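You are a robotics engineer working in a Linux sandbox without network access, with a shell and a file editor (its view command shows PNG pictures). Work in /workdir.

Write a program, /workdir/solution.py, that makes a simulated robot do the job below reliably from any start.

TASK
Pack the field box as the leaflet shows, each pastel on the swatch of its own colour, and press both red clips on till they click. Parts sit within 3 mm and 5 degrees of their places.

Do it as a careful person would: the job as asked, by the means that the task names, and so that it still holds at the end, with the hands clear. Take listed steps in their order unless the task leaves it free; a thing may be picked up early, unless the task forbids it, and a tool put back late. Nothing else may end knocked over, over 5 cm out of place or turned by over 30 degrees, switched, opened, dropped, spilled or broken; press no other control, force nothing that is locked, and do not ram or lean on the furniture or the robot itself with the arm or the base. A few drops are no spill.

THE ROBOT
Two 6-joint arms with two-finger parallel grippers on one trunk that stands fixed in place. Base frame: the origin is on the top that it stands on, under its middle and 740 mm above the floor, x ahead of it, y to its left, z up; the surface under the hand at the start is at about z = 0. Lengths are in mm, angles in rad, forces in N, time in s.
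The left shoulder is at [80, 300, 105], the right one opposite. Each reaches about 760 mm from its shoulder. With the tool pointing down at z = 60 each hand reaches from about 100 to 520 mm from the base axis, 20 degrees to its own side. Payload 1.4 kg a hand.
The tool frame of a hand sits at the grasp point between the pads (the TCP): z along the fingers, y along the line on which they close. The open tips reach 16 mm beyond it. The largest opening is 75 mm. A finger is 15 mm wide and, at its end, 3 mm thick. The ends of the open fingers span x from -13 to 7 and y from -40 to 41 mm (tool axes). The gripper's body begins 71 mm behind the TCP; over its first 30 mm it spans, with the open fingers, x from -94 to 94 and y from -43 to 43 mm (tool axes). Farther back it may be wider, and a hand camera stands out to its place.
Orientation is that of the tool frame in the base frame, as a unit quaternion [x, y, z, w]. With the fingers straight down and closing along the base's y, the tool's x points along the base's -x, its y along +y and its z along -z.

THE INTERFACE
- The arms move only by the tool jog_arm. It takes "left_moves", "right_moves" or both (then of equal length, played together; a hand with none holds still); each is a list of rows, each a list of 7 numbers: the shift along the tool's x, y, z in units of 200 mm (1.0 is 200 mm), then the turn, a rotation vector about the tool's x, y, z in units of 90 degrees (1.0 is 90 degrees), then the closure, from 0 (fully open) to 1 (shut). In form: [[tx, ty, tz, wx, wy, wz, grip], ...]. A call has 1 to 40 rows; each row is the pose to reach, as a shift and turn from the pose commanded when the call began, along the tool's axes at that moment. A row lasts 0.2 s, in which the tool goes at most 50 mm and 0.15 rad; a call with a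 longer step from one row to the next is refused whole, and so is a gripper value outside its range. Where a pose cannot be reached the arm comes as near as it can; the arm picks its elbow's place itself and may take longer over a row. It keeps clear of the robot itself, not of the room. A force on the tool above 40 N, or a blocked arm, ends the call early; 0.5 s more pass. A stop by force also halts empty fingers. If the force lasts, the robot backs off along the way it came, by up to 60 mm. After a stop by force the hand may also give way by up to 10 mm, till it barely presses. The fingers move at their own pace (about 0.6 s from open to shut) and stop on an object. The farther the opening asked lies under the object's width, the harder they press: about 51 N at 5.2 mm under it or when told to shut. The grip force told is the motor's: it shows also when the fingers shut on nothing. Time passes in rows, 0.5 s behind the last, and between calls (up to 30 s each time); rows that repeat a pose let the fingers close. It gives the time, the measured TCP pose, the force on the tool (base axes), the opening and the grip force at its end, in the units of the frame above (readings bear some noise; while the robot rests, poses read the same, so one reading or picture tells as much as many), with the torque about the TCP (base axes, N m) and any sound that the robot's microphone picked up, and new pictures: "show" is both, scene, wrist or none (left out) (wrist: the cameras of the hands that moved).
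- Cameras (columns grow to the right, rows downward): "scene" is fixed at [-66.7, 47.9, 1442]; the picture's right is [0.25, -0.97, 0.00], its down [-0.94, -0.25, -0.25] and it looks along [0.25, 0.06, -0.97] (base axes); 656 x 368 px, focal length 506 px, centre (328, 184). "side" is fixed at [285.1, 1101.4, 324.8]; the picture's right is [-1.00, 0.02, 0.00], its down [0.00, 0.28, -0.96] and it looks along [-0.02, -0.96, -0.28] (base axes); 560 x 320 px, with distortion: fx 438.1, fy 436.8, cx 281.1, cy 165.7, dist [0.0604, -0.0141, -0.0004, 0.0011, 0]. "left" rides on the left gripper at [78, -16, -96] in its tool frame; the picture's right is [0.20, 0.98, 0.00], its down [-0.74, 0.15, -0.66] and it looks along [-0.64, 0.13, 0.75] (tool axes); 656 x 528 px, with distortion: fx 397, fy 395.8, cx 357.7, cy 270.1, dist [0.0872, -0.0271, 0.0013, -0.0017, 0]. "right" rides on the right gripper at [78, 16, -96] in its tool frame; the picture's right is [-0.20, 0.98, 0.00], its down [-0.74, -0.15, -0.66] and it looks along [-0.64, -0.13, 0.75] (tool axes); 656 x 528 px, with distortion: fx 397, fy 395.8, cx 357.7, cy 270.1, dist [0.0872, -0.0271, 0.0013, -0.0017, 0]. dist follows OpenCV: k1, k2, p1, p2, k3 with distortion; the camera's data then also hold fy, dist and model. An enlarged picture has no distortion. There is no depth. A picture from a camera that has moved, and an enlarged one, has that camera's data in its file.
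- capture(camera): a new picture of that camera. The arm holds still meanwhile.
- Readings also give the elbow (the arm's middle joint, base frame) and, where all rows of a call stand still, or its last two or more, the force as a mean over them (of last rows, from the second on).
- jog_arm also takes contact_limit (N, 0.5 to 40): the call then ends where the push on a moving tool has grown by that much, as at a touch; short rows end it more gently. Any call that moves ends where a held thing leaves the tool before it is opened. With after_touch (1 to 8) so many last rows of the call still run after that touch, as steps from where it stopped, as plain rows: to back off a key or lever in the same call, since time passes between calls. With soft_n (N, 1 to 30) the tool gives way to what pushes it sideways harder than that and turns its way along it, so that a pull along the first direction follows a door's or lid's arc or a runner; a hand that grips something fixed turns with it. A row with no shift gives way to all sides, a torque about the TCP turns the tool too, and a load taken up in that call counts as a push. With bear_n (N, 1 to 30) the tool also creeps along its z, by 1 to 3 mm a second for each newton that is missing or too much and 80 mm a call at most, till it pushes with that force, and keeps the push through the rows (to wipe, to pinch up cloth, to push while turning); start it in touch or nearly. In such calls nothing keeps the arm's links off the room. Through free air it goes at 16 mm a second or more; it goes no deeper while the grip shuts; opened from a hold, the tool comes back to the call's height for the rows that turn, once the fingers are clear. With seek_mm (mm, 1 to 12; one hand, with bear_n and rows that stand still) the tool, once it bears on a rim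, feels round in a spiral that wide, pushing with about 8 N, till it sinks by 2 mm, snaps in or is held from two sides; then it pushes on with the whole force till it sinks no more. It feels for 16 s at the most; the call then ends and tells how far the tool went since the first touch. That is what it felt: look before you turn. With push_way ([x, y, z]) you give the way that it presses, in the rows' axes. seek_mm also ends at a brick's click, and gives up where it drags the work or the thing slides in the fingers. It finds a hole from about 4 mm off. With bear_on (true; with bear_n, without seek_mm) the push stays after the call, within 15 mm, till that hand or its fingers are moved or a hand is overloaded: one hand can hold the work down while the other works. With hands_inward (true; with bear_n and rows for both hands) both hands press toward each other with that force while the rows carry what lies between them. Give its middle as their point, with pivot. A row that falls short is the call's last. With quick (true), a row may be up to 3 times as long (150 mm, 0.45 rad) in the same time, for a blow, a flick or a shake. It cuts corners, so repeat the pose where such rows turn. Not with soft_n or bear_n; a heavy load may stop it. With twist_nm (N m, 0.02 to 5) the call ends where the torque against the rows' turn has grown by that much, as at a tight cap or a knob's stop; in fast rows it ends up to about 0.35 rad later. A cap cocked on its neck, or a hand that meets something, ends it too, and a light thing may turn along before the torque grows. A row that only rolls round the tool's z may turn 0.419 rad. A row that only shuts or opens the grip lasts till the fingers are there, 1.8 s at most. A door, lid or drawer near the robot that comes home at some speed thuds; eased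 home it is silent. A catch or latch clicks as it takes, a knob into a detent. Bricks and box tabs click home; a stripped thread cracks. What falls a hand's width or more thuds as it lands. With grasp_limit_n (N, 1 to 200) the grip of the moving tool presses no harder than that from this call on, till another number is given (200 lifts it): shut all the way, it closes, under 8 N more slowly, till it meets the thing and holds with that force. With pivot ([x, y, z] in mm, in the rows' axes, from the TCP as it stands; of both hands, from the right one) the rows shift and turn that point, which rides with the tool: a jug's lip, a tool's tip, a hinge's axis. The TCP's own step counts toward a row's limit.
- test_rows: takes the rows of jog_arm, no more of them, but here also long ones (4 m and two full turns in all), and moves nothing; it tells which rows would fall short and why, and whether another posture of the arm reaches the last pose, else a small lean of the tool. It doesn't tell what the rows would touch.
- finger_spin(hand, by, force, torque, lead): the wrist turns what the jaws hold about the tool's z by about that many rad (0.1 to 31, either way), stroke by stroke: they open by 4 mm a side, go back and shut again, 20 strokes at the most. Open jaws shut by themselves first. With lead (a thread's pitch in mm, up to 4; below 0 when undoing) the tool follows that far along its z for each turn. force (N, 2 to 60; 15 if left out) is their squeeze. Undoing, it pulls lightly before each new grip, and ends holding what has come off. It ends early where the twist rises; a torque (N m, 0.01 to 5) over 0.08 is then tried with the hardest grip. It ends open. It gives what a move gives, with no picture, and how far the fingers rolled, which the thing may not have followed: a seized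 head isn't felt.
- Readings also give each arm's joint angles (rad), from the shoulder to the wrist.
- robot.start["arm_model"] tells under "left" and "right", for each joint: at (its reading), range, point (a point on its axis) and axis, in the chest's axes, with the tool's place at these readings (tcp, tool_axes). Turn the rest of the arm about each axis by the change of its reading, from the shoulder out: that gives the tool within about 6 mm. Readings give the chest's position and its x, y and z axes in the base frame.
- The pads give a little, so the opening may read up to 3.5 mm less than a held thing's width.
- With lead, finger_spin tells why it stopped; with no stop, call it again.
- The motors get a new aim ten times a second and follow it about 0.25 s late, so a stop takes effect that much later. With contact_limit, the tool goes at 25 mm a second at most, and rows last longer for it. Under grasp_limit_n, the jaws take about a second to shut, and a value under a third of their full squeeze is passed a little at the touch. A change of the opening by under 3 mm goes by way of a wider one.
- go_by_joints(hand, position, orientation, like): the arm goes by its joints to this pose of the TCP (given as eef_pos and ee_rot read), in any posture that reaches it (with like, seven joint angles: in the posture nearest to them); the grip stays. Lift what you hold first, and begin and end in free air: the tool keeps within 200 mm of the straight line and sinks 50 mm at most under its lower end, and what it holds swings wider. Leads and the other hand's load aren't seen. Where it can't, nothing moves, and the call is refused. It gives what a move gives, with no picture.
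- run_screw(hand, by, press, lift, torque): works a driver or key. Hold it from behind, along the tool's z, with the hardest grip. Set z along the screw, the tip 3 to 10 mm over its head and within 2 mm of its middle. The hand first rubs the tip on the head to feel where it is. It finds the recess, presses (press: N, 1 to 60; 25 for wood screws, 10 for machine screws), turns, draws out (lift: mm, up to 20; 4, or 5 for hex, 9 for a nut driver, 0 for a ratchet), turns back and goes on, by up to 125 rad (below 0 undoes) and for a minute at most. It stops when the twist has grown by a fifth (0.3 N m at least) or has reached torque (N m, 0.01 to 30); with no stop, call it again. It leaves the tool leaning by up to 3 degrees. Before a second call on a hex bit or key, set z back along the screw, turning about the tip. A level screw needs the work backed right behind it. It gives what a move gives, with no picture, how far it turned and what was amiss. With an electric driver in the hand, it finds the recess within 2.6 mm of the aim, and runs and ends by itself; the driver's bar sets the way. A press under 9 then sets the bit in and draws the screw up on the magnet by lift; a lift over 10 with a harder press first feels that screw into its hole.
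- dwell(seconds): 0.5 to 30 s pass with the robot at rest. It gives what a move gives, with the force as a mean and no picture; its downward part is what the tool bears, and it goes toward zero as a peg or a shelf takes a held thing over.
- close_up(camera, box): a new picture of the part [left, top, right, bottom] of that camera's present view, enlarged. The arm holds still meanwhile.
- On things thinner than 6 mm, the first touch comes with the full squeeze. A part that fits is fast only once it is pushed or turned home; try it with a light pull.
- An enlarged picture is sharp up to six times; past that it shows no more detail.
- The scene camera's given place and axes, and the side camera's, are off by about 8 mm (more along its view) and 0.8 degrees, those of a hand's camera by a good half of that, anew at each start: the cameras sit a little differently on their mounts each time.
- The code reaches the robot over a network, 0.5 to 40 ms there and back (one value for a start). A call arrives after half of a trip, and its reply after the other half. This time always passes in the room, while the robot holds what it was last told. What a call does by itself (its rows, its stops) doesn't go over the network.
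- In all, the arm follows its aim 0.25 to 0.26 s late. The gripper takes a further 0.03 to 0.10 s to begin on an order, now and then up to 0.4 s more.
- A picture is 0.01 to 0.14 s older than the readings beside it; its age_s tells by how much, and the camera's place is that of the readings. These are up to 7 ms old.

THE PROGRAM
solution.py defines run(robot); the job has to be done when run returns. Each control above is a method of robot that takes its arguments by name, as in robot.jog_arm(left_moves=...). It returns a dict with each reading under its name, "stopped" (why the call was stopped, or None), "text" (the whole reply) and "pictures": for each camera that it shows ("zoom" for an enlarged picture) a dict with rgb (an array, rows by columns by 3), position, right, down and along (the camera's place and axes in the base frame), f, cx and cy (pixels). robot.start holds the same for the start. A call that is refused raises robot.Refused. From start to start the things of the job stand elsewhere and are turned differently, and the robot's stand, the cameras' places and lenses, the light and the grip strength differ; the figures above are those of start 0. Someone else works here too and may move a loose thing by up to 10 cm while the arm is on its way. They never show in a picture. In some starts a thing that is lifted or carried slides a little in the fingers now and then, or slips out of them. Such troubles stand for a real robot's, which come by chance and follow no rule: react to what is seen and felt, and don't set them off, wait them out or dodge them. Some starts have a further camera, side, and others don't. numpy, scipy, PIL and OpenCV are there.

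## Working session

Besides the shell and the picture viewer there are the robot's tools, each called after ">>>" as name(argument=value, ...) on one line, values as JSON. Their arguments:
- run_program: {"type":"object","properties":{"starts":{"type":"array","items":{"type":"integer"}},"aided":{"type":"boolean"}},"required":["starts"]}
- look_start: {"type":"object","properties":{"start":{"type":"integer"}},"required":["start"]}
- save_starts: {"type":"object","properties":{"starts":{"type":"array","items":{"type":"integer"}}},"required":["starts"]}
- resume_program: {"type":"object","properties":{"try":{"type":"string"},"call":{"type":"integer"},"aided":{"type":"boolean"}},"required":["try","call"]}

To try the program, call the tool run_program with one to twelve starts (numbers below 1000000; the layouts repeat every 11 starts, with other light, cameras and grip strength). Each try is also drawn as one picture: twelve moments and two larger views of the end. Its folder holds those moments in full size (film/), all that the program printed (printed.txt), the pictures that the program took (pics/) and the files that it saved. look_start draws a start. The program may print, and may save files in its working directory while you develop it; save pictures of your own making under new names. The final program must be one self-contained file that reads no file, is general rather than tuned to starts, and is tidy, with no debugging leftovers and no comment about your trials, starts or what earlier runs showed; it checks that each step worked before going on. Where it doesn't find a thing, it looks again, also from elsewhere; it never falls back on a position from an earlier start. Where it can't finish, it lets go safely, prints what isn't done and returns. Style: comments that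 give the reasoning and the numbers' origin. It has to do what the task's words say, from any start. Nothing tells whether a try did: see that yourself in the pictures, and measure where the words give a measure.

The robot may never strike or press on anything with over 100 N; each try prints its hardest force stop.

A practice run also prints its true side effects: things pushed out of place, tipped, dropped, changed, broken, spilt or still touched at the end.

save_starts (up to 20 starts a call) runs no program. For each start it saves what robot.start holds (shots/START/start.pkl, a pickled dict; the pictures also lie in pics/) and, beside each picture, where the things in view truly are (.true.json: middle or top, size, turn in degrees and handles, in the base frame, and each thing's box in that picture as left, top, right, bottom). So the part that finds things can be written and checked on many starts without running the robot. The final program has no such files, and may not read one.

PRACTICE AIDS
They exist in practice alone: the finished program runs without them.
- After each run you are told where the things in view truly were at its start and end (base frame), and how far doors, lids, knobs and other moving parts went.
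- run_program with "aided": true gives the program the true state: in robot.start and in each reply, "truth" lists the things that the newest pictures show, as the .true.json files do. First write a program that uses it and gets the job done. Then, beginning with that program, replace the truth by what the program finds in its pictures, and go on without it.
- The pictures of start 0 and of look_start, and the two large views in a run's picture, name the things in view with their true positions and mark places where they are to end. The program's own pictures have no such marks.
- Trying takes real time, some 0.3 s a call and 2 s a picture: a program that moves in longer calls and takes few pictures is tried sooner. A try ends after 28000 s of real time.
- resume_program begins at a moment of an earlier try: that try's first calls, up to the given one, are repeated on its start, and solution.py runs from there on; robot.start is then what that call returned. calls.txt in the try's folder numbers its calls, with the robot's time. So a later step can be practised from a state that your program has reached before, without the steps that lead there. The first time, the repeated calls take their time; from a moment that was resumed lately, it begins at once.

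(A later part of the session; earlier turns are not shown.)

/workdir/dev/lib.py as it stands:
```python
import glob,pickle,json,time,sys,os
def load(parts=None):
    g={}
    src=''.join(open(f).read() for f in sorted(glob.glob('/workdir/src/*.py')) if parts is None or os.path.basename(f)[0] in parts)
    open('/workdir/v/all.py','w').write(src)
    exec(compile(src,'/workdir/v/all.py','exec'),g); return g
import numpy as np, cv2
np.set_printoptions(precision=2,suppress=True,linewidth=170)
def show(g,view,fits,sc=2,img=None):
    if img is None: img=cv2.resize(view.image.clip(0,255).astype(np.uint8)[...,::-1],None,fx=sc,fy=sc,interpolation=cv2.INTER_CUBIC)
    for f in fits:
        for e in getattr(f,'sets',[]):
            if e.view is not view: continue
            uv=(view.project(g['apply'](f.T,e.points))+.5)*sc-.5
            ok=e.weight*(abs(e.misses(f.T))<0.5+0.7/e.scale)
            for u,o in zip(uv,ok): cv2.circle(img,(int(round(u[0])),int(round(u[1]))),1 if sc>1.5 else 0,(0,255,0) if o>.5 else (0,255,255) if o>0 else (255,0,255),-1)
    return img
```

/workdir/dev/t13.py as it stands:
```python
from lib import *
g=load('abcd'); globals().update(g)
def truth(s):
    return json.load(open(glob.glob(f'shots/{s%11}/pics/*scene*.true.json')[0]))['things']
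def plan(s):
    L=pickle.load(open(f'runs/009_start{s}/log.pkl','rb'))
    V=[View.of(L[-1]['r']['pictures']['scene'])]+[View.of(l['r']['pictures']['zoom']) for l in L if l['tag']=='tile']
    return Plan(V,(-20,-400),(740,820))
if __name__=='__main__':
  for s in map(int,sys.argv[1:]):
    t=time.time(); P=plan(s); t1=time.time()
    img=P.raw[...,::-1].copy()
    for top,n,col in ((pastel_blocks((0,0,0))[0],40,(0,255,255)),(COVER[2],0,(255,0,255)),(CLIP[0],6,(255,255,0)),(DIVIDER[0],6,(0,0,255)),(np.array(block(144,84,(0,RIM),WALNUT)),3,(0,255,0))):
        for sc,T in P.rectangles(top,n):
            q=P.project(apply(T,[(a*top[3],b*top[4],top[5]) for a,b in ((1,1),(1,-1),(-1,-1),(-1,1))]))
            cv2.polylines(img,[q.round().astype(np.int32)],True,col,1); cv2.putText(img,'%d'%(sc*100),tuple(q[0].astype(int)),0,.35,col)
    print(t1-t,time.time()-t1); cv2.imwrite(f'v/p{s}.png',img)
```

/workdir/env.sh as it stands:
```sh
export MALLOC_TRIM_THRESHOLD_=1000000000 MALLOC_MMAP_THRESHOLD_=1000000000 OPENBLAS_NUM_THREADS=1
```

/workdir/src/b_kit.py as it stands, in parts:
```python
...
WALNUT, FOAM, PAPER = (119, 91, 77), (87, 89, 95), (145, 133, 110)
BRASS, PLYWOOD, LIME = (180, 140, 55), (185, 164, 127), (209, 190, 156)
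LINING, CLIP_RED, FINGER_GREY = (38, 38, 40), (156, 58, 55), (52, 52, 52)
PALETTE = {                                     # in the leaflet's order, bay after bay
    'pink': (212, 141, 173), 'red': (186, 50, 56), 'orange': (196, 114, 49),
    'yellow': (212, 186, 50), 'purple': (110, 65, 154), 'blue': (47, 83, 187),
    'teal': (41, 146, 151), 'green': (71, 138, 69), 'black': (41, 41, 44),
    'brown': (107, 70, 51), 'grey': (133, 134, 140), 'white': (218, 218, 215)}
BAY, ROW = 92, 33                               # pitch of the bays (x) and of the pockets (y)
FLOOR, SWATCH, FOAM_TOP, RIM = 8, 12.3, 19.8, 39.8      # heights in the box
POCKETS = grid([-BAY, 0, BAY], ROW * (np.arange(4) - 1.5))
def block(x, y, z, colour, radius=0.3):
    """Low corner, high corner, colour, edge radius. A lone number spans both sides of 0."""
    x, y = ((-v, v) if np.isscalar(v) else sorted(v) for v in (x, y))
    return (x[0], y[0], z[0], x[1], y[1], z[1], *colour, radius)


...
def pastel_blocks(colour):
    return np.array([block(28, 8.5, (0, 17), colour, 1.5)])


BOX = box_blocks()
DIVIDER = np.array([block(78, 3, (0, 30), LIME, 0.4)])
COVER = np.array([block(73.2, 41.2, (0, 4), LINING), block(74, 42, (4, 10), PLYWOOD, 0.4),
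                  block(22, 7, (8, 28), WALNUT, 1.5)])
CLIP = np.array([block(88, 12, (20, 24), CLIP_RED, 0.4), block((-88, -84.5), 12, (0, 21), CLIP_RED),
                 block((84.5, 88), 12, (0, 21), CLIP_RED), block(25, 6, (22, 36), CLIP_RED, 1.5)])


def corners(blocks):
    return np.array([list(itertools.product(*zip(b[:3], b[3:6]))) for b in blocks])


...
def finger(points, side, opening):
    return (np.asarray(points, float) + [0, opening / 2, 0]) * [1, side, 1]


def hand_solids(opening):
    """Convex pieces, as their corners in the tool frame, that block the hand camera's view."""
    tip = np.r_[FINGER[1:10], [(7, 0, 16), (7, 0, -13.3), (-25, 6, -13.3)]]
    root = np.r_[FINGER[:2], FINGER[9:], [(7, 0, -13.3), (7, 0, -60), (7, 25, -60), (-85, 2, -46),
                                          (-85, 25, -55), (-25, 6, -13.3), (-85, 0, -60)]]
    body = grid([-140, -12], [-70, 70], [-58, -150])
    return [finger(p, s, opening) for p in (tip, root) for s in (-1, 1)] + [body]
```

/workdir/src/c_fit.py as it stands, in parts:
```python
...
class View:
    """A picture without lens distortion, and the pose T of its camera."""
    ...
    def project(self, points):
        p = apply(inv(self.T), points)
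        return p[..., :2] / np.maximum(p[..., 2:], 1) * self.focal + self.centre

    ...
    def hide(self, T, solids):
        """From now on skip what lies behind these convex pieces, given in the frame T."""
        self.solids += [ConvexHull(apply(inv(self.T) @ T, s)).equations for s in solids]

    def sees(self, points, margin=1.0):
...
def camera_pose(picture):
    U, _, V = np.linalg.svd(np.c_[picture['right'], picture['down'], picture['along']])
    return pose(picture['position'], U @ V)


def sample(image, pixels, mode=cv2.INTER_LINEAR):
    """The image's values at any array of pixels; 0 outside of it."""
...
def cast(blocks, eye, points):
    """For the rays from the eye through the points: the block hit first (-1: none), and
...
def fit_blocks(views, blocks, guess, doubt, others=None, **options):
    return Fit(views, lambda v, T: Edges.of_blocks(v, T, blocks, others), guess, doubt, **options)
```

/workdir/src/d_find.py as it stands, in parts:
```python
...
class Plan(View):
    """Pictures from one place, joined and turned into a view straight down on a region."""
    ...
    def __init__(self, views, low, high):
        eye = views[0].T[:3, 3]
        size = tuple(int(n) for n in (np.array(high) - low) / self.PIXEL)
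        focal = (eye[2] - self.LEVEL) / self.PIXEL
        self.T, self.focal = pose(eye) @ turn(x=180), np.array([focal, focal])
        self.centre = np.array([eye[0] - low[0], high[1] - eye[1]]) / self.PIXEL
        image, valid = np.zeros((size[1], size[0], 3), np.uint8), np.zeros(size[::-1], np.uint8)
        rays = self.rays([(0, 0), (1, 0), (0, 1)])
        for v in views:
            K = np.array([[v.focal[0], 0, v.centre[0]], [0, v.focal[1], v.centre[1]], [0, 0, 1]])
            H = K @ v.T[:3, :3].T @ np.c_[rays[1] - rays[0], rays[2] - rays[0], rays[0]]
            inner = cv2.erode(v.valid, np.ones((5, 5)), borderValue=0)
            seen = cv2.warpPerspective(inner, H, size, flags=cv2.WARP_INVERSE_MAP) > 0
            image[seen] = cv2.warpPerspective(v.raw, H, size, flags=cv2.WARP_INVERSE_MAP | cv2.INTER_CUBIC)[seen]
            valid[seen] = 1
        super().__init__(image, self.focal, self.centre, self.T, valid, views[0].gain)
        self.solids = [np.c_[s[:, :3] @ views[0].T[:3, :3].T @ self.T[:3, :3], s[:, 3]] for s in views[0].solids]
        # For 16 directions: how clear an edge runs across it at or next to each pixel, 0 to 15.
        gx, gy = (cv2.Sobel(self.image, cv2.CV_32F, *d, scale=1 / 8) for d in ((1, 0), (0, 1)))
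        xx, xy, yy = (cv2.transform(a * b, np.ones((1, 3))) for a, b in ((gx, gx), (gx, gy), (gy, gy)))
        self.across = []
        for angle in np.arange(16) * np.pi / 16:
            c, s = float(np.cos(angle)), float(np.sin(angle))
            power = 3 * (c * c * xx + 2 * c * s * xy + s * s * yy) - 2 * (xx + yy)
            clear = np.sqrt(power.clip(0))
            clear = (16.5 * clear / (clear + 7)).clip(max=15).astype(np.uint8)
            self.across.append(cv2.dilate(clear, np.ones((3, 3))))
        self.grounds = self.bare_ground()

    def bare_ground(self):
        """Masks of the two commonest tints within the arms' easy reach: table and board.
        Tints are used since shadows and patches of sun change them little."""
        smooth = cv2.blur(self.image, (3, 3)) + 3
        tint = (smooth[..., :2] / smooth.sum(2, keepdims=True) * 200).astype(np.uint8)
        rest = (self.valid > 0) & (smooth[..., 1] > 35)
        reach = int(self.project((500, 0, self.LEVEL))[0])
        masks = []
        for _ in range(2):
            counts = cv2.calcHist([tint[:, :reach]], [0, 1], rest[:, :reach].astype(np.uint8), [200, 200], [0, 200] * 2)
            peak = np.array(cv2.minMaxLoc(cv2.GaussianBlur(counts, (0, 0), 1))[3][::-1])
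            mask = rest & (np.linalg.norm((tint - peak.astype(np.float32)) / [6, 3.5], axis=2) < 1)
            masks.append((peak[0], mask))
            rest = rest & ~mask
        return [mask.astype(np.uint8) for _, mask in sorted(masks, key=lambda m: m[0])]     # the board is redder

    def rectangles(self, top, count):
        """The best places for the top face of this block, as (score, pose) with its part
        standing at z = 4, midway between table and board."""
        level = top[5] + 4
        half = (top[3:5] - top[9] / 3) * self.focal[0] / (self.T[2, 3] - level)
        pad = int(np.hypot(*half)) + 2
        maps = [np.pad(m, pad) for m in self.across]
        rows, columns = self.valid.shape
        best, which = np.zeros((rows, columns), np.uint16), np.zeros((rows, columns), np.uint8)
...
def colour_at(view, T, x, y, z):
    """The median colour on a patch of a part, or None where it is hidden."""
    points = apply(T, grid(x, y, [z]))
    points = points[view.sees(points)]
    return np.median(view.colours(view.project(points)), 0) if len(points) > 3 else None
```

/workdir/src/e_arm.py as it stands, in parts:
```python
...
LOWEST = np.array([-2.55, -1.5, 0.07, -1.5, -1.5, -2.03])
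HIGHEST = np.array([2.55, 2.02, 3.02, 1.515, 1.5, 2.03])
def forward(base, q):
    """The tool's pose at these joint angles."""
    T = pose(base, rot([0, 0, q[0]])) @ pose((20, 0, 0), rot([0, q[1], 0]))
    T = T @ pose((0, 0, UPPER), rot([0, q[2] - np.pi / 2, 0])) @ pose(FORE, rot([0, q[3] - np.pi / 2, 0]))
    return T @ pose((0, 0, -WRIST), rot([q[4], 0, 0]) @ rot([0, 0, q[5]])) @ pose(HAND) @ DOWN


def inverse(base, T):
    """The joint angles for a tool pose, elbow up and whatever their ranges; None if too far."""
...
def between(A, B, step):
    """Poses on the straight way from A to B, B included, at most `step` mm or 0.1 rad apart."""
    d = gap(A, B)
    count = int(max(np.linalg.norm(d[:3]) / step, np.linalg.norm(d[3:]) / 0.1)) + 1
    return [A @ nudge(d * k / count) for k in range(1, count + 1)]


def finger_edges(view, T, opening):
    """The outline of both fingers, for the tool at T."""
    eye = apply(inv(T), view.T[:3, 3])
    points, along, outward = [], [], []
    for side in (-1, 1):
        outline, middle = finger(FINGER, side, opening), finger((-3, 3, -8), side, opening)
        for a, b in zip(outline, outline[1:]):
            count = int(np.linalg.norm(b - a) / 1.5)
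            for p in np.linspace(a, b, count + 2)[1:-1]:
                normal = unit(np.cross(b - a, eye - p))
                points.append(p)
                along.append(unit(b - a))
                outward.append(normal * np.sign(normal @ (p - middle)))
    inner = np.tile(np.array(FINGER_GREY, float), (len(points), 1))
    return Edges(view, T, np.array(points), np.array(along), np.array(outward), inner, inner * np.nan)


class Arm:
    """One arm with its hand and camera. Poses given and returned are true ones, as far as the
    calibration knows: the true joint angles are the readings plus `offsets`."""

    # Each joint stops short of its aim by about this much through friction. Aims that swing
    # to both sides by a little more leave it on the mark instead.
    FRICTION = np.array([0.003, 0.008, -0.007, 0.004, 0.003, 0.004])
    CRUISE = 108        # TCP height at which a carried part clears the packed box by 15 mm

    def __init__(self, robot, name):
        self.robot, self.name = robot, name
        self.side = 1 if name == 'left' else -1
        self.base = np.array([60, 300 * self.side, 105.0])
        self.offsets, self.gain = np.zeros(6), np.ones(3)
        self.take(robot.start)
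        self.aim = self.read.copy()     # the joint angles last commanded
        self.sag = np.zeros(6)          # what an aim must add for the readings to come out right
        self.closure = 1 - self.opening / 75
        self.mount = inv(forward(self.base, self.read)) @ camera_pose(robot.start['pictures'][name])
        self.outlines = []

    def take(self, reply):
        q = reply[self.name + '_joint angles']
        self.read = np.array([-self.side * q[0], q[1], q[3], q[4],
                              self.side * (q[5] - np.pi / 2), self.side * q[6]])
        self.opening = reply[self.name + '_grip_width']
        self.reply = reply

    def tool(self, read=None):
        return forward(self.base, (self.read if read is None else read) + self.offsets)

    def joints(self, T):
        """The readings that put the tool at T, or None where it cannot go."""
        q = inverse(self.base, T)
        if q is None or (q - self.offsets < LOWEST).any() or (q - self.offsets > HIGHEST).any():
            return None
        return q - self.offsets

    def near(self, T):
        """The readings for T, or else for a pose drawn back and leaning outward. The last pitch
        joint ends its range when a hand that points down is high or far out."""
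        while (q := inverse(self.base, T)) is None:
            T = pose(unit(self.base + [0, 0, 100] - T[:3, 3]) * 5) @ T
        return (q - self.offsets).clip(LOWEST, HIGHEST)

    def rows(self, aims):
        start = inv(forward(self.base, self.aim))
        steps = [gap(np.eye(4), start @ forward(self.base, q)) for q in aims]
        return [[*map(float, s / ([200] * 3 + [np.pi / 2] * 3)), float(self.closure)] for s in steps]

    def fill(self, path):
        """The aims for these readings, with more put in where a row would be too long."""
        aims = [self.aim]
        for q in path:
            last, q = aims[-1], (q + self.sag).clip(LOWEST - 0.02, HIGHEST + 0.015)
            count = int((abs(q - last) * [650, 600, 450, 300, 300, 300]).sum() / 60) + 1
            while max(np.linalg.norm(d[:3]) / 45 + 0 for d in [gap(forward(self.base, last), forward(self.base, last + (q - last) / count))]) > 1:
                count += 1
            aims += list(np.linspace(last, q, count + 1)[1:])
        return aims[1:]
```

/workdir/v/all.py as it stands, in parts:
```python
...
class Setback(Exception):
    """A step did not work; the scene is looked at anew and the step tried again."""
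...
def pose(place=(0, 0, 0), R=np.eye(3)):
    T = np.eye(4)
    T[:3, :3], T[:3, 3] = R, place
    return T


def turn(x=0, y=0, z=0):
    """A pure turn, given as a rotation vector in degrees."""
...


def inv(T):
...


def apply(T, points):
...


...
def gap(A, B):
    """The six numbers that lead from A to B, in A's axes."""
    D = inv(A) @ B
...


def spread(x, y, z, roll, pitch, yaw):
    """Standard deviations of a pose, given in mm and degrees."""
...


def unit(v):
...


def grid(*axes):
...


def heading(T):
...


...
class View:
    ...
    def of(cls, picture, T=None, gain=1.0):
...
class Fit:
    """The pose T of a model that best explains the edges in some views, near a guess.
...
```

View /workdir/v/a.png

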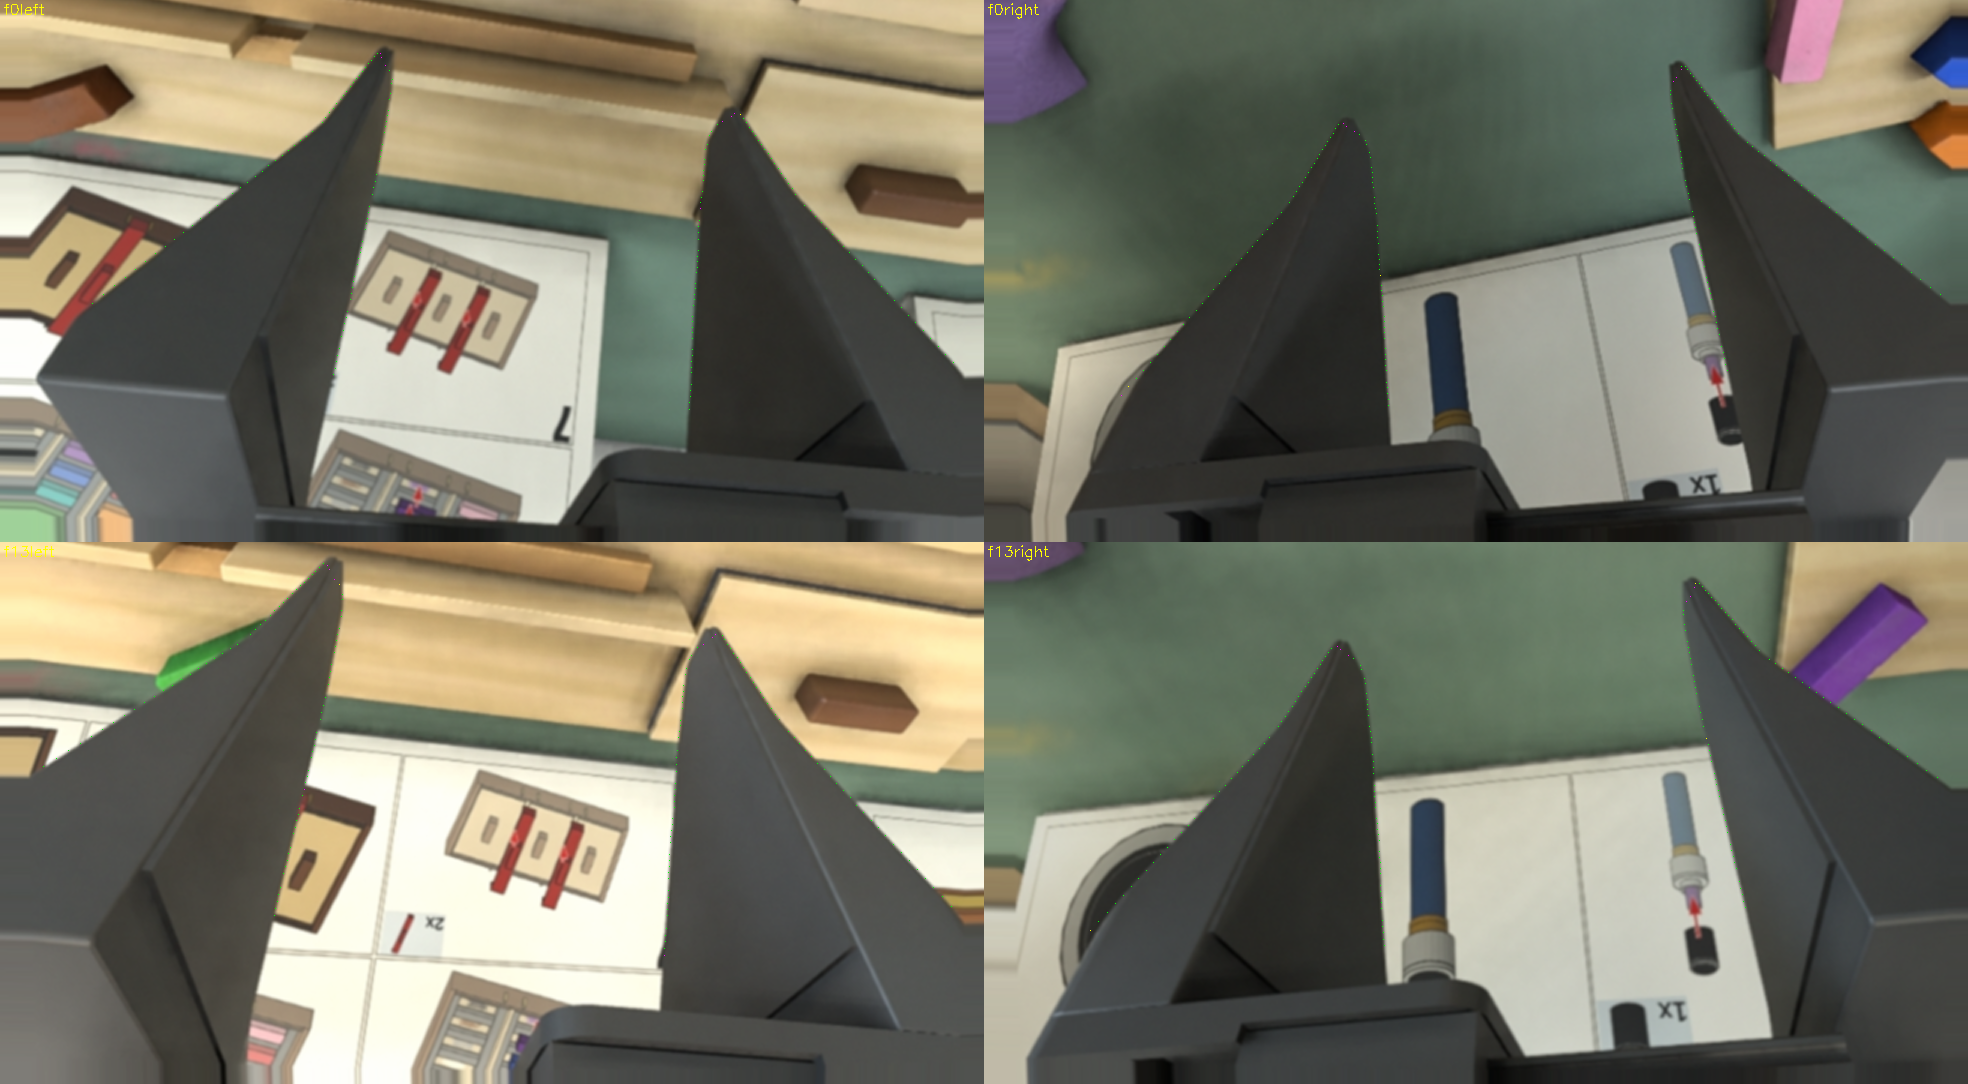

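```bash
cd /workdir; . ./env.sh
python3 - <<'E'
s=open('src/e_arm.py').read()
a=s.index("class Arm:")
s=s[:a]+'''class Arm:
    """One arm with its hand and camera. Poses given and returned are true ones, as far as the
    calibration knows: the true joint angles are the readings plus `offsets`."""

    # Friction stops each joint about this much short of its aim. Aims that swing to both sides
    # by a little more leave it on the mark instead. The signs keep the swing mostly level.
    FRICTION = np.array([0.004, 0.008, -0.008, 0.005, 0.004, 0.005])
    CRUISE = 108        # TCP height at which any carried part clears the box and its covers

    def __init__(self, robot, name):
        self.robot, self.name = robot, name
        self.side = 1 if name == 'left' else -1
        self.base = np.array([60, 300 * self.side, 105.0])
        self.offsets, self.gain = np.zeros(6), np.ones(3)
        self.take(robot.start)
        self.aim = self.read.copy()     # the joint angles last commanded
        self.closure = 0.0
        self.mount = inv(forward(self.base, self.read)) @ camera_pose(robot.start['pictures'][name])

    def take(self, reply):
        q = reply[self.name + '_joint angles']
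        self.read = np.array([-self.side * q[0], q[1], q[3], q[4],
                              self.side * (q[5] - np.pi / 2), self.side * q[6]])
        self.opening = reply[self.name + '_grip_width']
        self.reply = reply

    def tool(self, read=None):
        return forward(self.base, (self.read if read is None else read) + self.offsets)

    def view(self):
        """The picture that came with the last reply."""
        view = View.of(self.reply['pictures'][self.name], self.tool() @ self.mount, self.gain)
        view.hide(self.tool(), hand_solids(self.opening))
        return view

    def joints(self, T, slack=0.0):
        """The readings that put the tool at T, or None where it cannot go."""
        q = inverse(self.base, T)
        if q is None:
            return None
        q -= self.offsets
        slack = slack * np.array([1, 1, 1, 0.3, 1, 1])
        return q if (q > LOWEST + slack).all() and (q < HIGHEST - slack).all() else None

    def near(self, T):
        """The readings for T, or else for a pose drawn back and leaning outward: the last pitch
        joint ends its range when a hand that points down is high or far out."""
        while (q := inverse(self.base, T)) is None:
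            T = pose(unit(self.base + [0, 0, 100] - T[:3, 3]) * 5) @ T
        return (q - self.offsets).clip(LOWEST, HIGHEST)

    def short_steps(self, a, b):
        step = gap(forward(self.base, a), forward(self.base, b))
        if np.linalg.norm(step[:3]) < 47 and np.linalg.norm(step[3:]) < 0.14:
            return [b]
        return self.short_steps(a, (a + b) / 2) + self.short_steps((a + b) / 2, b)

    def rows(self, aims):
        start = forward(self.base, self.aim)
        steps = [gap(start, forward(self.base, q)) / ([200] * 3 + [np.pi / 2] * 3) for q in aims]
        return {self.name + '_moves': [[*map(float, step), float(self.closure)] for step in steps]}

    def drive(self, path, look=False, **options):
        """Go through these readings. Returns why the robot stopped early, or None."""
        aims = [self.aim]
        for q in path:
            aims += self.short_steps(aims[-1], q)
        for k in range(1, len(aims), 22):       # a call's turn stays under half a turn
            last = k + 22 >= len(aims)
            self.take(self.robot.jog_arm(**self.rows(aims[k:k + 22]), **options,
                                         show='wrist' if look and last else 'none'))
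            if self.reply['stopped']:
                self.aim = self.read.copy()
                return self.reply['stopped']
            self.aim = aims[k:k + 22][-1]
        return None

    def go(self, path, settle=False, look=False):
        """Drive through free air; with `settle`, end within about 0.3 mm of the last readings."""
        goal = path[-1]
        if settle:
            path = path + [goal + self.FRICTION * k for k in (1.5, -1.4, 1.2, -1, 0.7, -0.4, 0)]
        stopped = self.drive(path + [goal], look)
        if stopped:
            raise Setback(f'the {self.name} arm was stopped: {stopped}')
        if np.linalg.norm(gap(self.tool(), self.tool(goal))[:3]) > 15:
            self.aim = self.read.copy()
            raise Setback(f'the {self.name} arm fell short of its aim')
        if settle:      # what is left now is sag, so count the coming rows from where the arm is
            self.aim = self.aim + 0.8 * (self.read - goal)

    def line(self, T, step=25, start=None):
        return [self.near(P) for P in between(self.tool(self.aim if start is None else start), T, step)]

    def way_out(self, q):
        """From these readings up to cruising height, then back to where a swing meets neither
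        the leaflets (beyond 400 mm) nor the trunk (more than 50 degrees inward)."""
        T = self.tool(q)
        rise = max(self.CRUISE - T[2, 3], 0)
        back = (self.base - T[:3, 3]) * [1, 1, 0]
        back *= max(1 - 400 / np.linalg.norm(back), 0)
        path = [q] + self.line(pose((0, 0, rise)) @ T, start=q)
        path += self.line(pose(back + [0, 0, rise]) @ T, 40, start=path[-1]) if back.any() else []
        if path[-1][0] * self.side < -0.87:
            path.append(np.r_[-0.87 * self.side, path[-1][1:]])
        return path

    def way_to(self, goal):
        """A path of readings that stays at cruising height between its ends."""
        here = self.tool(self.aim)
        step = gap(here, self.tool(goal))
        if np.linalg.norm(step[:3]) < 90 and abs(goal - self.aim)[[0, 4, 5]].max() < 0.3 and \\
                np.linalg.norm((self.tool(goal) - here)[:2, 3]) < 25:
            return self.line(self.tool(goal))
        out, down = self.way_out(self.aim), self.way_out(goal)[::-1]
        count = int((abs(down[0] - out[-1]) / 0.09).max()) + 1
        across = []
        for q in np.linspace(out[-1], down[0], count + 1)[1:-1]:
            low = self.CRUISE - 5 - self.tool(q)[2, 3]
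            across.append(self.near(pose((0, 0, low)) @ self.tool(q)) if low > 0 else q)
        return out[1:] + across + down

    def rest(self, swing=0.9):
        """Fold the arm out of the other's way, swung outward by so much."""
        goal = np.array([swing * self.side, 0.2, 1.15, 1.5, 0, 0])
        if abs(goal - self.aim).max() > 0.1:
            self.go(self.way_to(goal))

    def open_to(self, width):
        self.closure = max(1 - width / 75, 0)

    def grip(self, force=None):
        """Work the fingers alone: shut them with this force, or else bring them to `closure`."""
        options = {}
        if force:
            self.closure, options = 1.0, {'grasp_limit_n': force}
        self.drive([self.aim] * 2, **options)

    def fit_mount(self, pictures):
        """Find where the camera sits on the hand, from the fingers' outline in pictures taken
        with the hand open. The mount is off mostly along the view, so start at three depths."""
        views = [View.of(p, np.eye(4)) for p in pictures]
        guess, doubt = inv(self.mount), spread(5, 4, 5, 0.5, 0.5, 0.5)

        def edges(view, T):
            return finger_edges(view, T, 75)
        fits = [Fit([v], edges, pose((0, 0, depth)) @ guess, doubt, reach=6)
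                for v in views[:2] for depth in (-10, 0, 10)]
        fit = Fit(views, edges, guess, doubt, start=max(fits, key=lambda f: f.support).T, reach=1.5)
        if fit.support > 0.5:
            self.mount = inv(fit.T)
        return fit.support > 0.5


'''
s=s.replace("for a, b in zip(outline, outline[1:]):","for a, b in [*zip(outline[:2], outline[1:3]), *zip(outline[4:], outline[5:])]:")
open('src/e_arm.py','w').write(s)

s=open('src/b_kit.py').read()
s=s.replace('''CLIP = np.array([block(88, 12, (20, 24), CLIP_RED, 0.4), block((-88, -84.5), 12, (0, 21), CLIP_RED),
                 block((84.5, 88), 12, (0, 21), CLIP_RED), block(25, 6, (22, 36), CLIP_RED, 1.5)])
''','''CLIP = np.array([block(89, 12, (18, 22), CLIP_RED, 0.4), block((-89, -85), 12, (0, 19), CLIP_RED),
                 block((85, 89), 12, (0, 19), CLIP_RED), block(24, 6, (20, 36), CLIP_RED, 1.5)])
''')
a=s.index("def corners")
s=s[:a]+'''BOX_HULL = np.array([block(144, 84, (0, FOAM_TOP), WALNUT)]       # coarse, for keeping clear
                    + [block((s * 134.8, s * 144), 84, (0, RIM), WALNUT) for s in (-1, 1)]
                    + [block(144, (s * 75, s * 86), (0, RIM), WALNUT) for s in (-1, 1)])


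class Part:
    """A thing to be packed, what is known of it, and how it is handled.

    seat    its pose in the box when packed
    mark    the block whose top face it is searched by
    hold    the block that the fingers hold it by; `tip`: the fingertips' height on it
    along   how far from the middle it may be held, toward the end that the camera is on
    entry   how far above its seat it first meets the box
    """

    def __init__(self, kind, name, blocks, seat, mark, hold, tip, along, entry, force):
        self.kind, self.name, self.blocks, self.seat = kind, name, blocks, seat
        self.mark, self.hold, self.tip, self.along = blocks[mark], blocks[hold], tip, along
        self.entry, self.force = entry, force
        self.T = None           # where it lies loose, if that is known
        self.packed = False


def kit():
    """All parts in the leaflet's order."""
    def across(x, z):
        return pose((x, 0, z)) @ turn(z=90)
    # A divider is held off its middle so that the camera sees one end. A pastel is held by its
    # upper half, which stands out of the foam, and gently, being chalk.
    return ([Part('divider', f'divider {k + 1}', DIVIDER, across(x, FLOOR), 0, 0, 15, (24, 32), RIM - FLOOR, 30)
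             for k, x in enumerate((-BAY / 2, BAY / 2))]
            + [Part('pastel', f'{name} pastel', pastel_blocks(colour), pose((x, y, SWATCH)), 0, 0, 8,
                    (0, -9, 9, -17, 17), FOAM_TOP - SWATCH, 15)
               for (name, colour), (x, y) in zip(PALETTE.items(), POCKETS)]
            + [Part('cover', f'cover {k + 1}', COVER, across(x, RIM - 10), 2, 2, 13.5, (0,), 10, 30)
               for k, x in enumerate((-BAY, 0, BAY))]
            + [Part('clip', f'clip {k + 1}', CLIP, across(x, RIM - 18), 0, 3, 25, (0,), 18, 45)
               for k, x in enumerate((-BAY / 2, BAY / 2))])


def moved(blocks, T):
    """Blocks after a shift and quarter turns."""
    a, b = apply(T, blocks[:, :3]), apply(T, blocks[:, 3:6])
    return np.c_[np.minimum(a, b), np.maximum(a, b), blocks[:, 6:]]


'''+s[a:]
s=s.replace("(0, 36), CLIP_RED, 1.5)])\n\n\nBOX_HULL","(0, 36), CLIP_RED, 1.5)])\nBOX_HULL")
s=s.replace('''def hand_solids''','''def hand_points(opening):
    """Points on the hand's underside, closer together toward the fingertips."""
    slices = [(15.5, -3, 4, 2.6), (13, -7, 7, 3), (7, -11, 7, 4.2), (2.5, -16, 7, 5), (-3, -21, 7, 6),
              (-9, -26, 7, 7), (-14, -32, 7, 8.2), (-20, -36, 7, 11), (-26, -41, 7, 13.5),
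              (-32, -47, 7, 16), (-39, -66, 7, 19), (-46, -85, 7, 22), (-55, -90, 7, 25)]
    side = np.vstack([grid(np.linspace(a, b, int((b - a) / 7) + 2), [0, thick], [z]) for z, a, b, thick in slices])
    body = grid(np.linspace(-138, 20, 12), np.linspace(-45, 45, 7), [-68, -105])
    camera = grid([60, 78, 96], [-34, -17, 0, 17, 34], [-80, -115])
    return np.vstack([finger(side, -1, opening), finger(side, 1, opening), body, camera])


def hand_solids''')
open('src/b_kit.py','w').write(s)

s=open('src/d_find.py').read()
s=s.replace('''    def rectangles(''','''    def bare_share(self, points):
        pixels = self.project(points)
        return sample(self.grounds[0] | self.grounds[1], pixels, cv2.INTER_NEAREST).mean()

    def rectangles(''')
s+='''def swatch_colours(view, box):
    return [colour_at(view, box, np.linspace(x - 13, x + 13, 9), [y - 3, y, y + 3], SWATCH) for x, y in POCKETS]


def colour_distance(seen, colour):
    """In deviations. Sun and shade change the brightness by some 20 %, the tint by some 7 %."""
    d = np.log(np.asarray(seen) + 10.0) - np.log(np.asarray(colour) + 10.0)
    level = d.mean(-1, keepdims=True)
    return np.sqrt((((d - level) / 0.07) ** 2).sum(-1) + (level[..., 0] / 0.2) ** 2)


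def surface(view, T, blocks):
    """Points spread over the box that are in view, and the colours that they should show."""
    points = grid(np.arange(-150, 151, 5.3), np.arange(-90, 91, 4.1), [FOAM_TOP])
    points = points[view.sees(apply(T, points), 3)]
    which, colours = cast(blocks, apply(inv(T), view.T[:3, 3]), points)
    return apply(T, points[which >= 0]), colours[which >= 0]


def camera_gain(view, T):
    """By how much a camera shows the empty box's foam and walls brighter, per colour."""
    points, colours = surface(view, T, BOX)
    plain = (colours == FOAM).all(1) | (colours == WALNUT).all(1)
    return view.gain * np.median(view.colours(view.project(points[plain])) / colours[plain], 0)


def slide_box(view, T, blocks, reach):
    """Shift and turn the box on the table till its colours fit the picture best. Its edges
    alone would not do from afar, since they repeat with the pockets."""
    points, colours = surface(view, T, blocks)
    points, colours = points[::3], np.log(colours[::3] + 15)
    image = np.log(cv2.GaussianBlur(view.image, (0, 0), 2) + 15)
    shifts = grid(*[np.arange(-reach, reach + 1, 4)] * 2, [0])

    def misfit(pixels):
        d = sample(image, pixels) - colours
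        level = d.mean(-1, keepdims=True)
        cost = (((d - level) / 0.2) ** 2).sum(-1) + ((level[..., 0] - np.median(level, 1)) / 0.5) ** 2
        return cost.clip(max=1).mean(1)
    best = []
    for angle in (-6, -3, 0, 3, 6):
        spin = T @ turn(z=angle) @ inv(T)
        costs = np.concatenate([misfit(view.project(apply(spin, points) + part[:, None]))
                                for part in np.array_split(shifts, 20)])
        best.append((costs.min(), pose(shifts[costs.argmin()]) @ spin @ T))
    return min(best, key=lambda b: b[0])[1]


def footprint(blocks, margin, step=6.0):
    """Points that cover the ground under these blocks and a margin round them."""
    low, high = blocks[:, :2].min(0) - margin, blocks[:, 3:5].max(0) + margin
    return grid(*(np.linspace(a, b, int((b - a) / step) + 2) for a, b in zip(low, high)), [0])


def sightings(plan, parts, box):
    """Where the plan shows these parts of one kind: a pose or None for each."""
    model = parts[0]
    x, y, z = model.mark[3:6]
    patch = grid(np.linspace(5 - x, x - 5, 9), np.linspace(-1, 1, 3) * max(y - 5, 1), [z])
    ring = footprint(model.blocks, 16)
    ring = ring[(abs(ring[:, :2]) > model.blocks[:, 3:5].max(0) + 7).any(1)]
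    colours = np.array([p.mark[6:9] for p in parts])
    found = []
    for shape, T in plan.rectangles(model.mark, 250 if model.kind in ('pastel', 'cover') else 60):
        seen = plan.colours(plan.project(apply(T, patch)))
        colour = np.median(seen, 0)
        # A part is of one colour all over, which tells it from swatches and print, and it has
        # bare ground round it, which tells it from pictures on the leaflets and from the box.
        mottle = np.percentile(colour_distance(seen, colour), 75)
        bare = plan.bare_share(apply(T, ring))
        cost = 8 * (1 - shape) + 1.5 * mottle + 8 * max(0.55 - bare, 0)
        inside = (abs(apply(inv(box), T[:3, 3])[:2]) < [140, 80]).all()
        if not inside and cost + colour_distance(colour, colours).min() < 9:
            found.append((cost, colour, T))
    found.sort(key=lambda f: f[0] + colour_distance(f[1], colours).min())
    kept = []
    for cost, colour, T in found[:3 * len(parts) + 6]:
        blocks = pastel_blocks(colour) if model.kind == 'pastel' else model.blocks
        fit = fit_blocks([plan], blocks, T, spread(2.5, 2, 3, 3, 4, 3), reach=3)
        kept.append((cost + 8 * (1 - fit.support), colour, fit.T))
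    kept.sort(key=lambda f: f[0] + colour_distance(f[1], colours).min())
    apart = []
    for cost, colour, T in kept:
        size = model.blocks[:, 3:5].max(0) * [1.7, 1.5] + [0, 3]
        if all((abs(apply(inv(other), T[:3, 3])[:2]) > size).any() for _, _, other in apart):
            apart.append((cost, colour, T))
    costs = np.array([cost + colour_distance(colour, colours) for cost, colour, _ in apart]).reshape(-1, len(parts))
    costs = np.vstack([costs, np.full((len(parts),) * 2, 12.0)])        # rows for "not seen"
    rows, columns = linear_sum_assignment(costs)
    poses = [None] * len(parts)
    for row, column in zip(rows, columns):
        poses[column] = apart[row][2] if row < len(apart) else None
    return poses


'''
open('src/d_find.py','w').write(s)
E
cat > dev/t19.py <<'E'
from lib import *
g=load('abcde'); globals().update(g)
from t13 import truth
D=pickle.load(open('v/scenes.pkl','rb'))
lsa=g['linear_sum_assignment']
def spy(c):
    r,k=lsa(c); o=np.argsort(k); un=[i for i in range(len(c)-c.shape[1]) if i not in r]
    print('  costs',c[r,k][o].round(1),'next',np.sort(c[un].min(1))[:3].round(1) if un else '',end=' '); return r,k
g['linear_sum_assignment']=spy
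for s,(V,B) in D.items():
    if len(sys.argv)>1 and str(s) not in sys.argv: continue
    V=[View(*v) for v in V]; P=Plan(V,(-20,-400),(740,820)); gain=camera_gain(P,B); V[0].gain=gain; P=Plan(V,(-20,-400),(740,820))
    P.hide(B,corners(BOX_HULL)); K=kit(); print(s,gain); tr=truth(s); t=time.time()
    for kind in ('divider','cover','clip','pastel'):
        ps=[p for p in K if p.kind==kind]; Ts=sightings(P,ps,B)
        if kind in('divider','clip'): print([None if T is None else np.r_[T[:3,3],heading(T)].round().astype(int).tolist() for T in Ts])
        else:
            e=[]
            for T in Ts:
                if T is None: e.append([99]*4); continue
                c=apply(T,(0,0,8.5 if kind=='pastel' else 14)); q=min(tr,key=lambda q:np.linalg.norm(c-q['centre'])); e.append([*(c-q['centre']),(heading(T)-q['yaw']+(90 if kind=='pastel' else 0))%180-90])
            print('maxerr',abs(np.array(e)).max(0).round(1))
        for T,p in zip(Ts,ps):
            if T is not None: P.hide(T,corners(p.blocks))
    print('  t',time.time()-t)
E
python3 dev/t19.py
```

```text
11 [0.79 0.81 0.79]
  costs [1.6 2. ] next [ 8.2  8.7 10.2] [[439, 288, 5, -90], [440, 111, 3, -90]]
  costs [2.2 4.1 4. ] next [10.8 11.3 11.9] maxerr [3.9 2.4 8.8 1. ]
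  costs [3.  5.7] next  [[363, 613, 4, -3], [296, -176, 4, -1]]
  costs [1.8 3.9 5.6 3.5 3.1 3.  3.5 3.2 4.4 3.3 1.6 3.1] next [5.4 6.6 7.2] maxerr [1.8 2.7 4.8 4.5]
  t 7.478334903717041
12 [1.04 1.   0.94]
  costs [2.  2.1] next [ 7.4 10.2 10.3] [[442, 111, 5, -90], [441, 288, 7, -90]]
  costs [2.1 2.  3.2] next [ 9.8 11.  11. ] maxerr [1.6 1.9 4.  0.3]
  costs [3.9 4.6] next  [[264, 628, 3, -50], [365, -165, 3, -3]]
  costs [3.  3.9 5.7 5.8 2.8 3.1 2.6 2.7 2.9 4.2 2.7 1.6] next [6.5 6.8 7.4] maxerr [3.4 2.3 5.3 5.5]
  t 6.316364288330078
13 [0.94 0.96 0.94]
  costs [1.6 2.3] next [ 7.9 10.  11.1] [[439, 290, 5, -90], [440, 112, 6, -90]]
  costs [2.1 3.2 3.8] next [ 8.2 10.9 11.1] maxerr [1.8 2.5 6.4 0.4]
  costs [2.9 4.7] next  [[337, 661, 3, -9], [300, -176, 4, 0]]
  costs [1.5 3.7 5.2 5.1 3.  2.4 4.2 2.6 1.8 2.4 2.  1.2] next [5.3 6.7 8.4] maxerr [5.4 2.2 4.8 1.5]
  t 6.190002918243408
14 [0.73 0.69 0.69]
  costs [2.1 2. ] next [8.  8.1 9.2] [[440, 111, 4, -90], [439, 288, 6, -90]]
  costs [2.3 2.3 2.2] next [10.6 10.8 10.8] maxerr [2.4 2.  2.5 0.3]
  costs [3.4 3.8] next  [[297, -175, 2, -1], [229, 644, 0, -16]]
  costs [ 1.8  3.6 12.   3.8  2.2  2.8  2.8  2.5  2.2  2.7  1.5  1.7] next [5.8 6.6 6.7] maxerr [99. 99. 99. 99.]
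  t 5.800877571105957
15 [0.83 0.83 0.83]
  costs [1.5 2.2] next [ 7.4 10.6 11.1] [[440, 288, 6, -89], [441, 112, 6, -90]]
  costs [3.  3.4 2.2] next [10.1 11.3 11.3] maxerr [1.4 1.4 9.2 0.4]
  costs [4.4 5. ] next  [[321, -183, 1, -161], [235, 589, 2, -151]]
  costs [1.4 3.6 7.3 4.5 3.  3.1 2.9 2.7 2.9 3.5 1.9 1.6] next [6.2 6.5 7.8] maxerr [3.  2.8 5.1 3.2]
  t 5.602989435195923
16 [1.08 1.03 0.97]
  costs [1.7 1.7] next [ 8.2  9.6 10.7] [[439, 288, 4, -90], [439, 111, 4, -90]]
  costs [2.1 2.2 1.9] next [10.1 10.8 10.9] maxerr [2.2 1.8 9.4 0.7]
  costs [4.  5.2] next  [[361, 614, 1, -48], [297, -174, 3, -1]]
  costs [1.7 3.1 5.2 4.5 2.  2.7 2.4 3.1 4.2 2.4 2.  1.3] next [6.4 8.4 8.7] maxerr [3.5 2.3 5.3 1.4]
  t 5.5474748611450195
17 [0.85 0.81 0.81]
  costs [1.6 1.9] next [8.2 9.3 9.5] [[437, 288, 3, -90], [437, 110, 4, -90]]
  costs [2.1 2.5 3.2] next [10.2 10.5 12.5] maxerr [3.2 3.1 7.8 0.5]
  costs [5.6 5.8] next  [[230, 597, 4, -26], [296, -177, 1, -2]]
  costs [2.2 4.1 5.2 4.5 3.3 2.9 2.6 3.2 2.1 4.4 2.  1.1] next [4.8 5.3 5.4] maxerr [1.7 2.3 5.2 1.1]
  t 7.968591213226318
18 [0.91 0.93 0.91]
  costs [1.7 2.8] next [7.9 8.5 9.1] [[439, 289, 6, -89], [440, 111, 3, -90]]
  costs [2.2 2.5 2.5] next [11.  11.  11.5] maxerr [1.  1.2 4.8 0.6]
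  costs [4.6 5.2] next  [[352, -192, 3, -177], [271, 583, 3, -10]]
  costs [1.3 3.1 5.3 4.2 2.6 3.8 2.6 3.  2.  2.4 1.7 0.7] next [5.8 6.4 9.3] maxerr [4.3 2.3 4.6 0.5]
  t 7.517811298370361
19 [0.82 0.82 0.78]
  costs [1.8 1.9] next [6.8 7.  7.3] [[439, 288, 6, -90], [440, 112, 4, -90]]
  costs [2.6 3.  2.1] next [11.4 12.  12.1] maxerr [1.4 3.3 5.  0.2]
  costs [3.1 5.8] next  [[389, 599, 2, -34], [297, -174, 4, -1]]
  costs [1.9 4.9 5.3 3.6 4.7 2.9 3.4 3.  5.1 3.3 2.6 1.2] next [6.2 6.3 9.2] maxerr [3.  1.6 4.8 1. ]
  t 5.764975309371948
20 [0.8  0.8  0.77]
  costs [2.3 1.5] next [4.3 7.8 8.6] [[440, 110, 5, -89], [439, 287, 4, -89]]
  costs [2.1 2.2 2.3] next [10.2 10.9 11.3] maxerr [0.7 0.5 8.5 0.4]
  costs [4.3 3.8] next  [[359, 613, 3, -44], [388, -123, 3, -168]]
  costs [1.5 3.4 4.8 3.8 2.3 2.5 2.8 2.9 2.5 2.3 1.7 2.3] next [5.6 7.6 7.9] maxerr [4.4 5.4 4.2 1.7]
  t 7.490258455276489
21 [0.99 1.02 0.99]
  costs [1.8 1.9] next [ 9.4 10.9 11.7] [[440, 288, 7, -90], [442, 110, 4, -90]]
  costs [1.8 1.9 2.8] next [10.5 10.9 11.6] maxerr [0.9 2.2 2.1 0.1]
  costs [6.  3.7] next  [[323, 601, 3, -173], [298, -177, 4, 0]]
  costs [2.  4.2 6.  4.9 2.8 2.2 2.8 2.9 2.7 3.5 2.5 1. ] next [5.6 5.9 6.5] maxerr [2.8 3.1 4.7 4.3]
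  t 5.826911687850952
```

```bash
cd /workdir; . ./env.sh
python3 - <<'E'
s=open('src/d_find.py').read()
s=s.replace("def sightings(plan, parts, box):","def sightings(plan, parts):")
s=s.replace('''        inside = (abs(apply(inv(box), T[:3, 3])[:2]) < [140, 80]).all()
        if not inside and cost + colour_distance(colour, colours).min() < 9:
''','''        if cost + colour_distance(colour, colours).min() < 9 and plan.sees(apply(T, patch)).mean() > 0.4:
''')
s=s.replace('''    d = np.log(np.asarray(seen) + 10.0) - np.log(np.asarray(colour) + 10.0)
    level = d.mean(-1, keepdims=True)
    return np.sqrt((((d - level) / 0.07) ** 2).sum(-1) + (level[..., 0] / 0.2) ** 2)''','''    d = np.log(np.asarray(seen) + 30.0) - np.log(np.asarray(colour) + 30.0)
    level = d.mean(-1, keepdims=True)
    return np.sqrt((((d - level) / 0.06) ** 2).sum(-1) + (level[..., 0] / 0.15) ** 2)''')
s=s.replace("some 20 %, the tint by some 7 %","some 15 %, the tint by some 6 %")
s=s.replace('''            masks.append((peak[0], mask))
''','''            masks.append((np.linalg.norm(peak - 200 * np.array(BOARD[:2]) / sum(BOARD)), mask))
''')
s=s.replace("sorted(masks, key=lambda m: m[0])]     # the board is redder","sorted(masks, key=lambda m: -m[0])]")
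s=s.replace('''        # For 16 directions''','''        self.grounds = self.bare_ground()
        if self.grounds[1].any():       # the board serves as the colour reference
            self.image *= np.float32(BOARD / np.median(self.image[self.grounds[1] > 0], 0)).clip(0.6, 1.6)
        # For 16 directions''').replace('''np.ones((3, 3))))
        self.grounds = self.bare_ground()
''','''np.ones((3, 3))))
''')
open('src/d_find.py','w').write(s)
s=open('src/b_kit.py').read()
s=s.replace("LINING, CLIP_RED, FINGER_GREY = (38, 38, 40), (156, 58, 55), (52, 52, 52)","LINING, CLIP_RED, FINGER_GREY = (38, 38, 40), (156, 62, 59), (52, 52, 52)\nBOARD = (170, 150, 116)")
open('src/b_kit.py','w').write(s)
s=open('dev/t19.py').read()
s=s.replace("gain=camera_gain(P,B); V[0].gain=gain; P=Plan(V,(-20,-400),(740,820))","gain=''").replace("sightings(P,ps,B)","sightings(P,ps)")
s=s.replace("if kind in('divider','clip'): print(","if kind in('divider','clip'): (")
open('dev/t19.py','w').write(s)
E
python3 dev/t19.py | grep -v '  t '| sed 's/costs//g'
```

```text
11 
   [1.2 2.4] next [ 8.8 10. ]    [3.1 3.4 4.4] next [10.8 10.9 11. ] maxerr [ 4.8  2.9 10.6  0.7]
   [4.6 3.5] next     [1.3 4.  5.1 2.9 2.9 2.4 3.1 2.7 4.3 2.7 1.5 2.6] next [4.4 6.6 7.2] maxerr [1.6 2.7 5.  4.5]
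12 
   [1.6 2.9] next [8.7 9.2 9.3]    [2.6 2.9 2.8] next [10.3 10.4 11.1] maxerr [1.6 1.9 3.9 0.4]
   [3.9 3.5] next     [2.8 3.  4.6 4.4 2.9 2.4 2.6 2.5 2.  3.1 2.  1.3] next [6.8 6.9 7. ] maxerr [3.4 2.1 5.2 5.4]
13 
   [1.5 2.8] next [ 8.6 10.8 11.7]    [2.1 3.5 3.6] next [11.2 11.2 11.5] maxerr [1.8 2.9 6.4 0.4]
   [3.4 3.7] next     [1.6 3.7 4.8 6.3 3.6 2.5 5.3 2.2 1.8 1.8 1.9 1.7] next [6.7 7.8 9.3] maxerr [5.1 2.  4.3 1.4]
14 
   [1.7 2.3] next [7.7 8.8 9. ]    [2.  2.5 2.8] next [10.1 10.7 11. ] maxerr [2.4 2.  2.6 0.3]
   [3.1 2.7] next     [1.8 2.9 7.2 2.9 2.3 2.1 2.1 2.6 2.  2.  1.1 0.9] next [5.5 7.5 8.1] maxerr [1.4 1.3 5.2 3.7]
15 
   [2.8 1.6] next [ 7.6 10.2 11.5]    [3.1 3.5 3.6] next [10.3 10.8 11.2] maxerr [1.4 1.3 8.8 0.3]
   [4.  4.5] next     [1.1 2.7 7.6 4.  2.8 2.5 2.7 2.4 2.7 3.  1.7 0.9] next [7.  7.  8.3] maxerr [3.  2.5 5.  3.2]
16 
   [2.6 1.7] next [ 8.   9.9 10.9]    [2.3 1.9 2.9] next [ 9.7  9.9 10.5] maxerr [ 5.   2.6 12.2  0.3]
   [3.6 4.1] next     [1.5 3.1 4.4 3.8 2.8 2.6 2.5 3.9 3.7 2.2 2.7 2.3] next [7.7 9.  9.2] maxerr [3.5 1.5 4.9 1.4]
17 
   [1.1 2.5] next [8.2 9.  9.7]    [2.7 3.2 2.2] next [ 9.7 10.3 11. ] maxerr [3.3 3.2 7.6 0.5]
   [4.4 5.7] next     [1.7 4.3 4.6 3.4 2.7 2.4 2.7 4.9 2.  3.2 1.6 0.9] next [6.6 6.9 7. ] maxerr [1.9 2.3 5.2 1.5]
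18 
   [2.  3.2] next [ 8.2  9.5 10.2]    [2.  2.4 2.9] next [10.3 11.1 11.2] maxerr [0.6 1.3 4.5 0.6]
   [4.3 4.7] next     [1.1 2.7 4.7 3.8 2.5 3.7 2.5 3.5 1.7 2.6 1.8 0.4] next [ 6.2  6.8 10.1] maxerr [4.2 2.3 5.  0.6]
19 
   [1.6 2.3] next [7.5 8.2 8.6]    [2.7 2.8 3.5] next [11.2 11.9 12. ] maxerr [1.6 3.5 5.5 0.2]
   [2.6 4.9] next     [1.8 3.3 4.7 3.3 4.7 2.5 3.1 2.9 4.9 3.6 2.3 1. ] next [6.6 6.7 9.5] maxerr [3.  1.5 5.2 0.8]
20 
   [1.3 2.8] next [5.4 8.4 9.3]    [2.1 2.4 2.5] next [ 9.9 10.1 10.8] maxerr [0.7 0.5 8.4 0.4]
   [3.6 3.5] next     [1.3 2.9 4.2 3.1 2.8 2.  2.3 3.3 2.4 2.2 1.8 1.9] next [6.  7.6 8.9] maxerr [4.4 5.4 4.8 1.7]
21 
   [1.7 2.5] next [ 9.9 10.7 11.9]    [2.1 2.5 2.4] next [10.9 11.1 12.5] maxerr [1.  2.2 1.8 0.1]
   [3.  5.4] next     [1.4 3.4 5.1 3.3 2.3 2.  2.6 2.3 2.1 3.1 2.2 0.5] next [6.3 6.6 7.7] maxerr [3.1 3.3 5.3 2. ]
```

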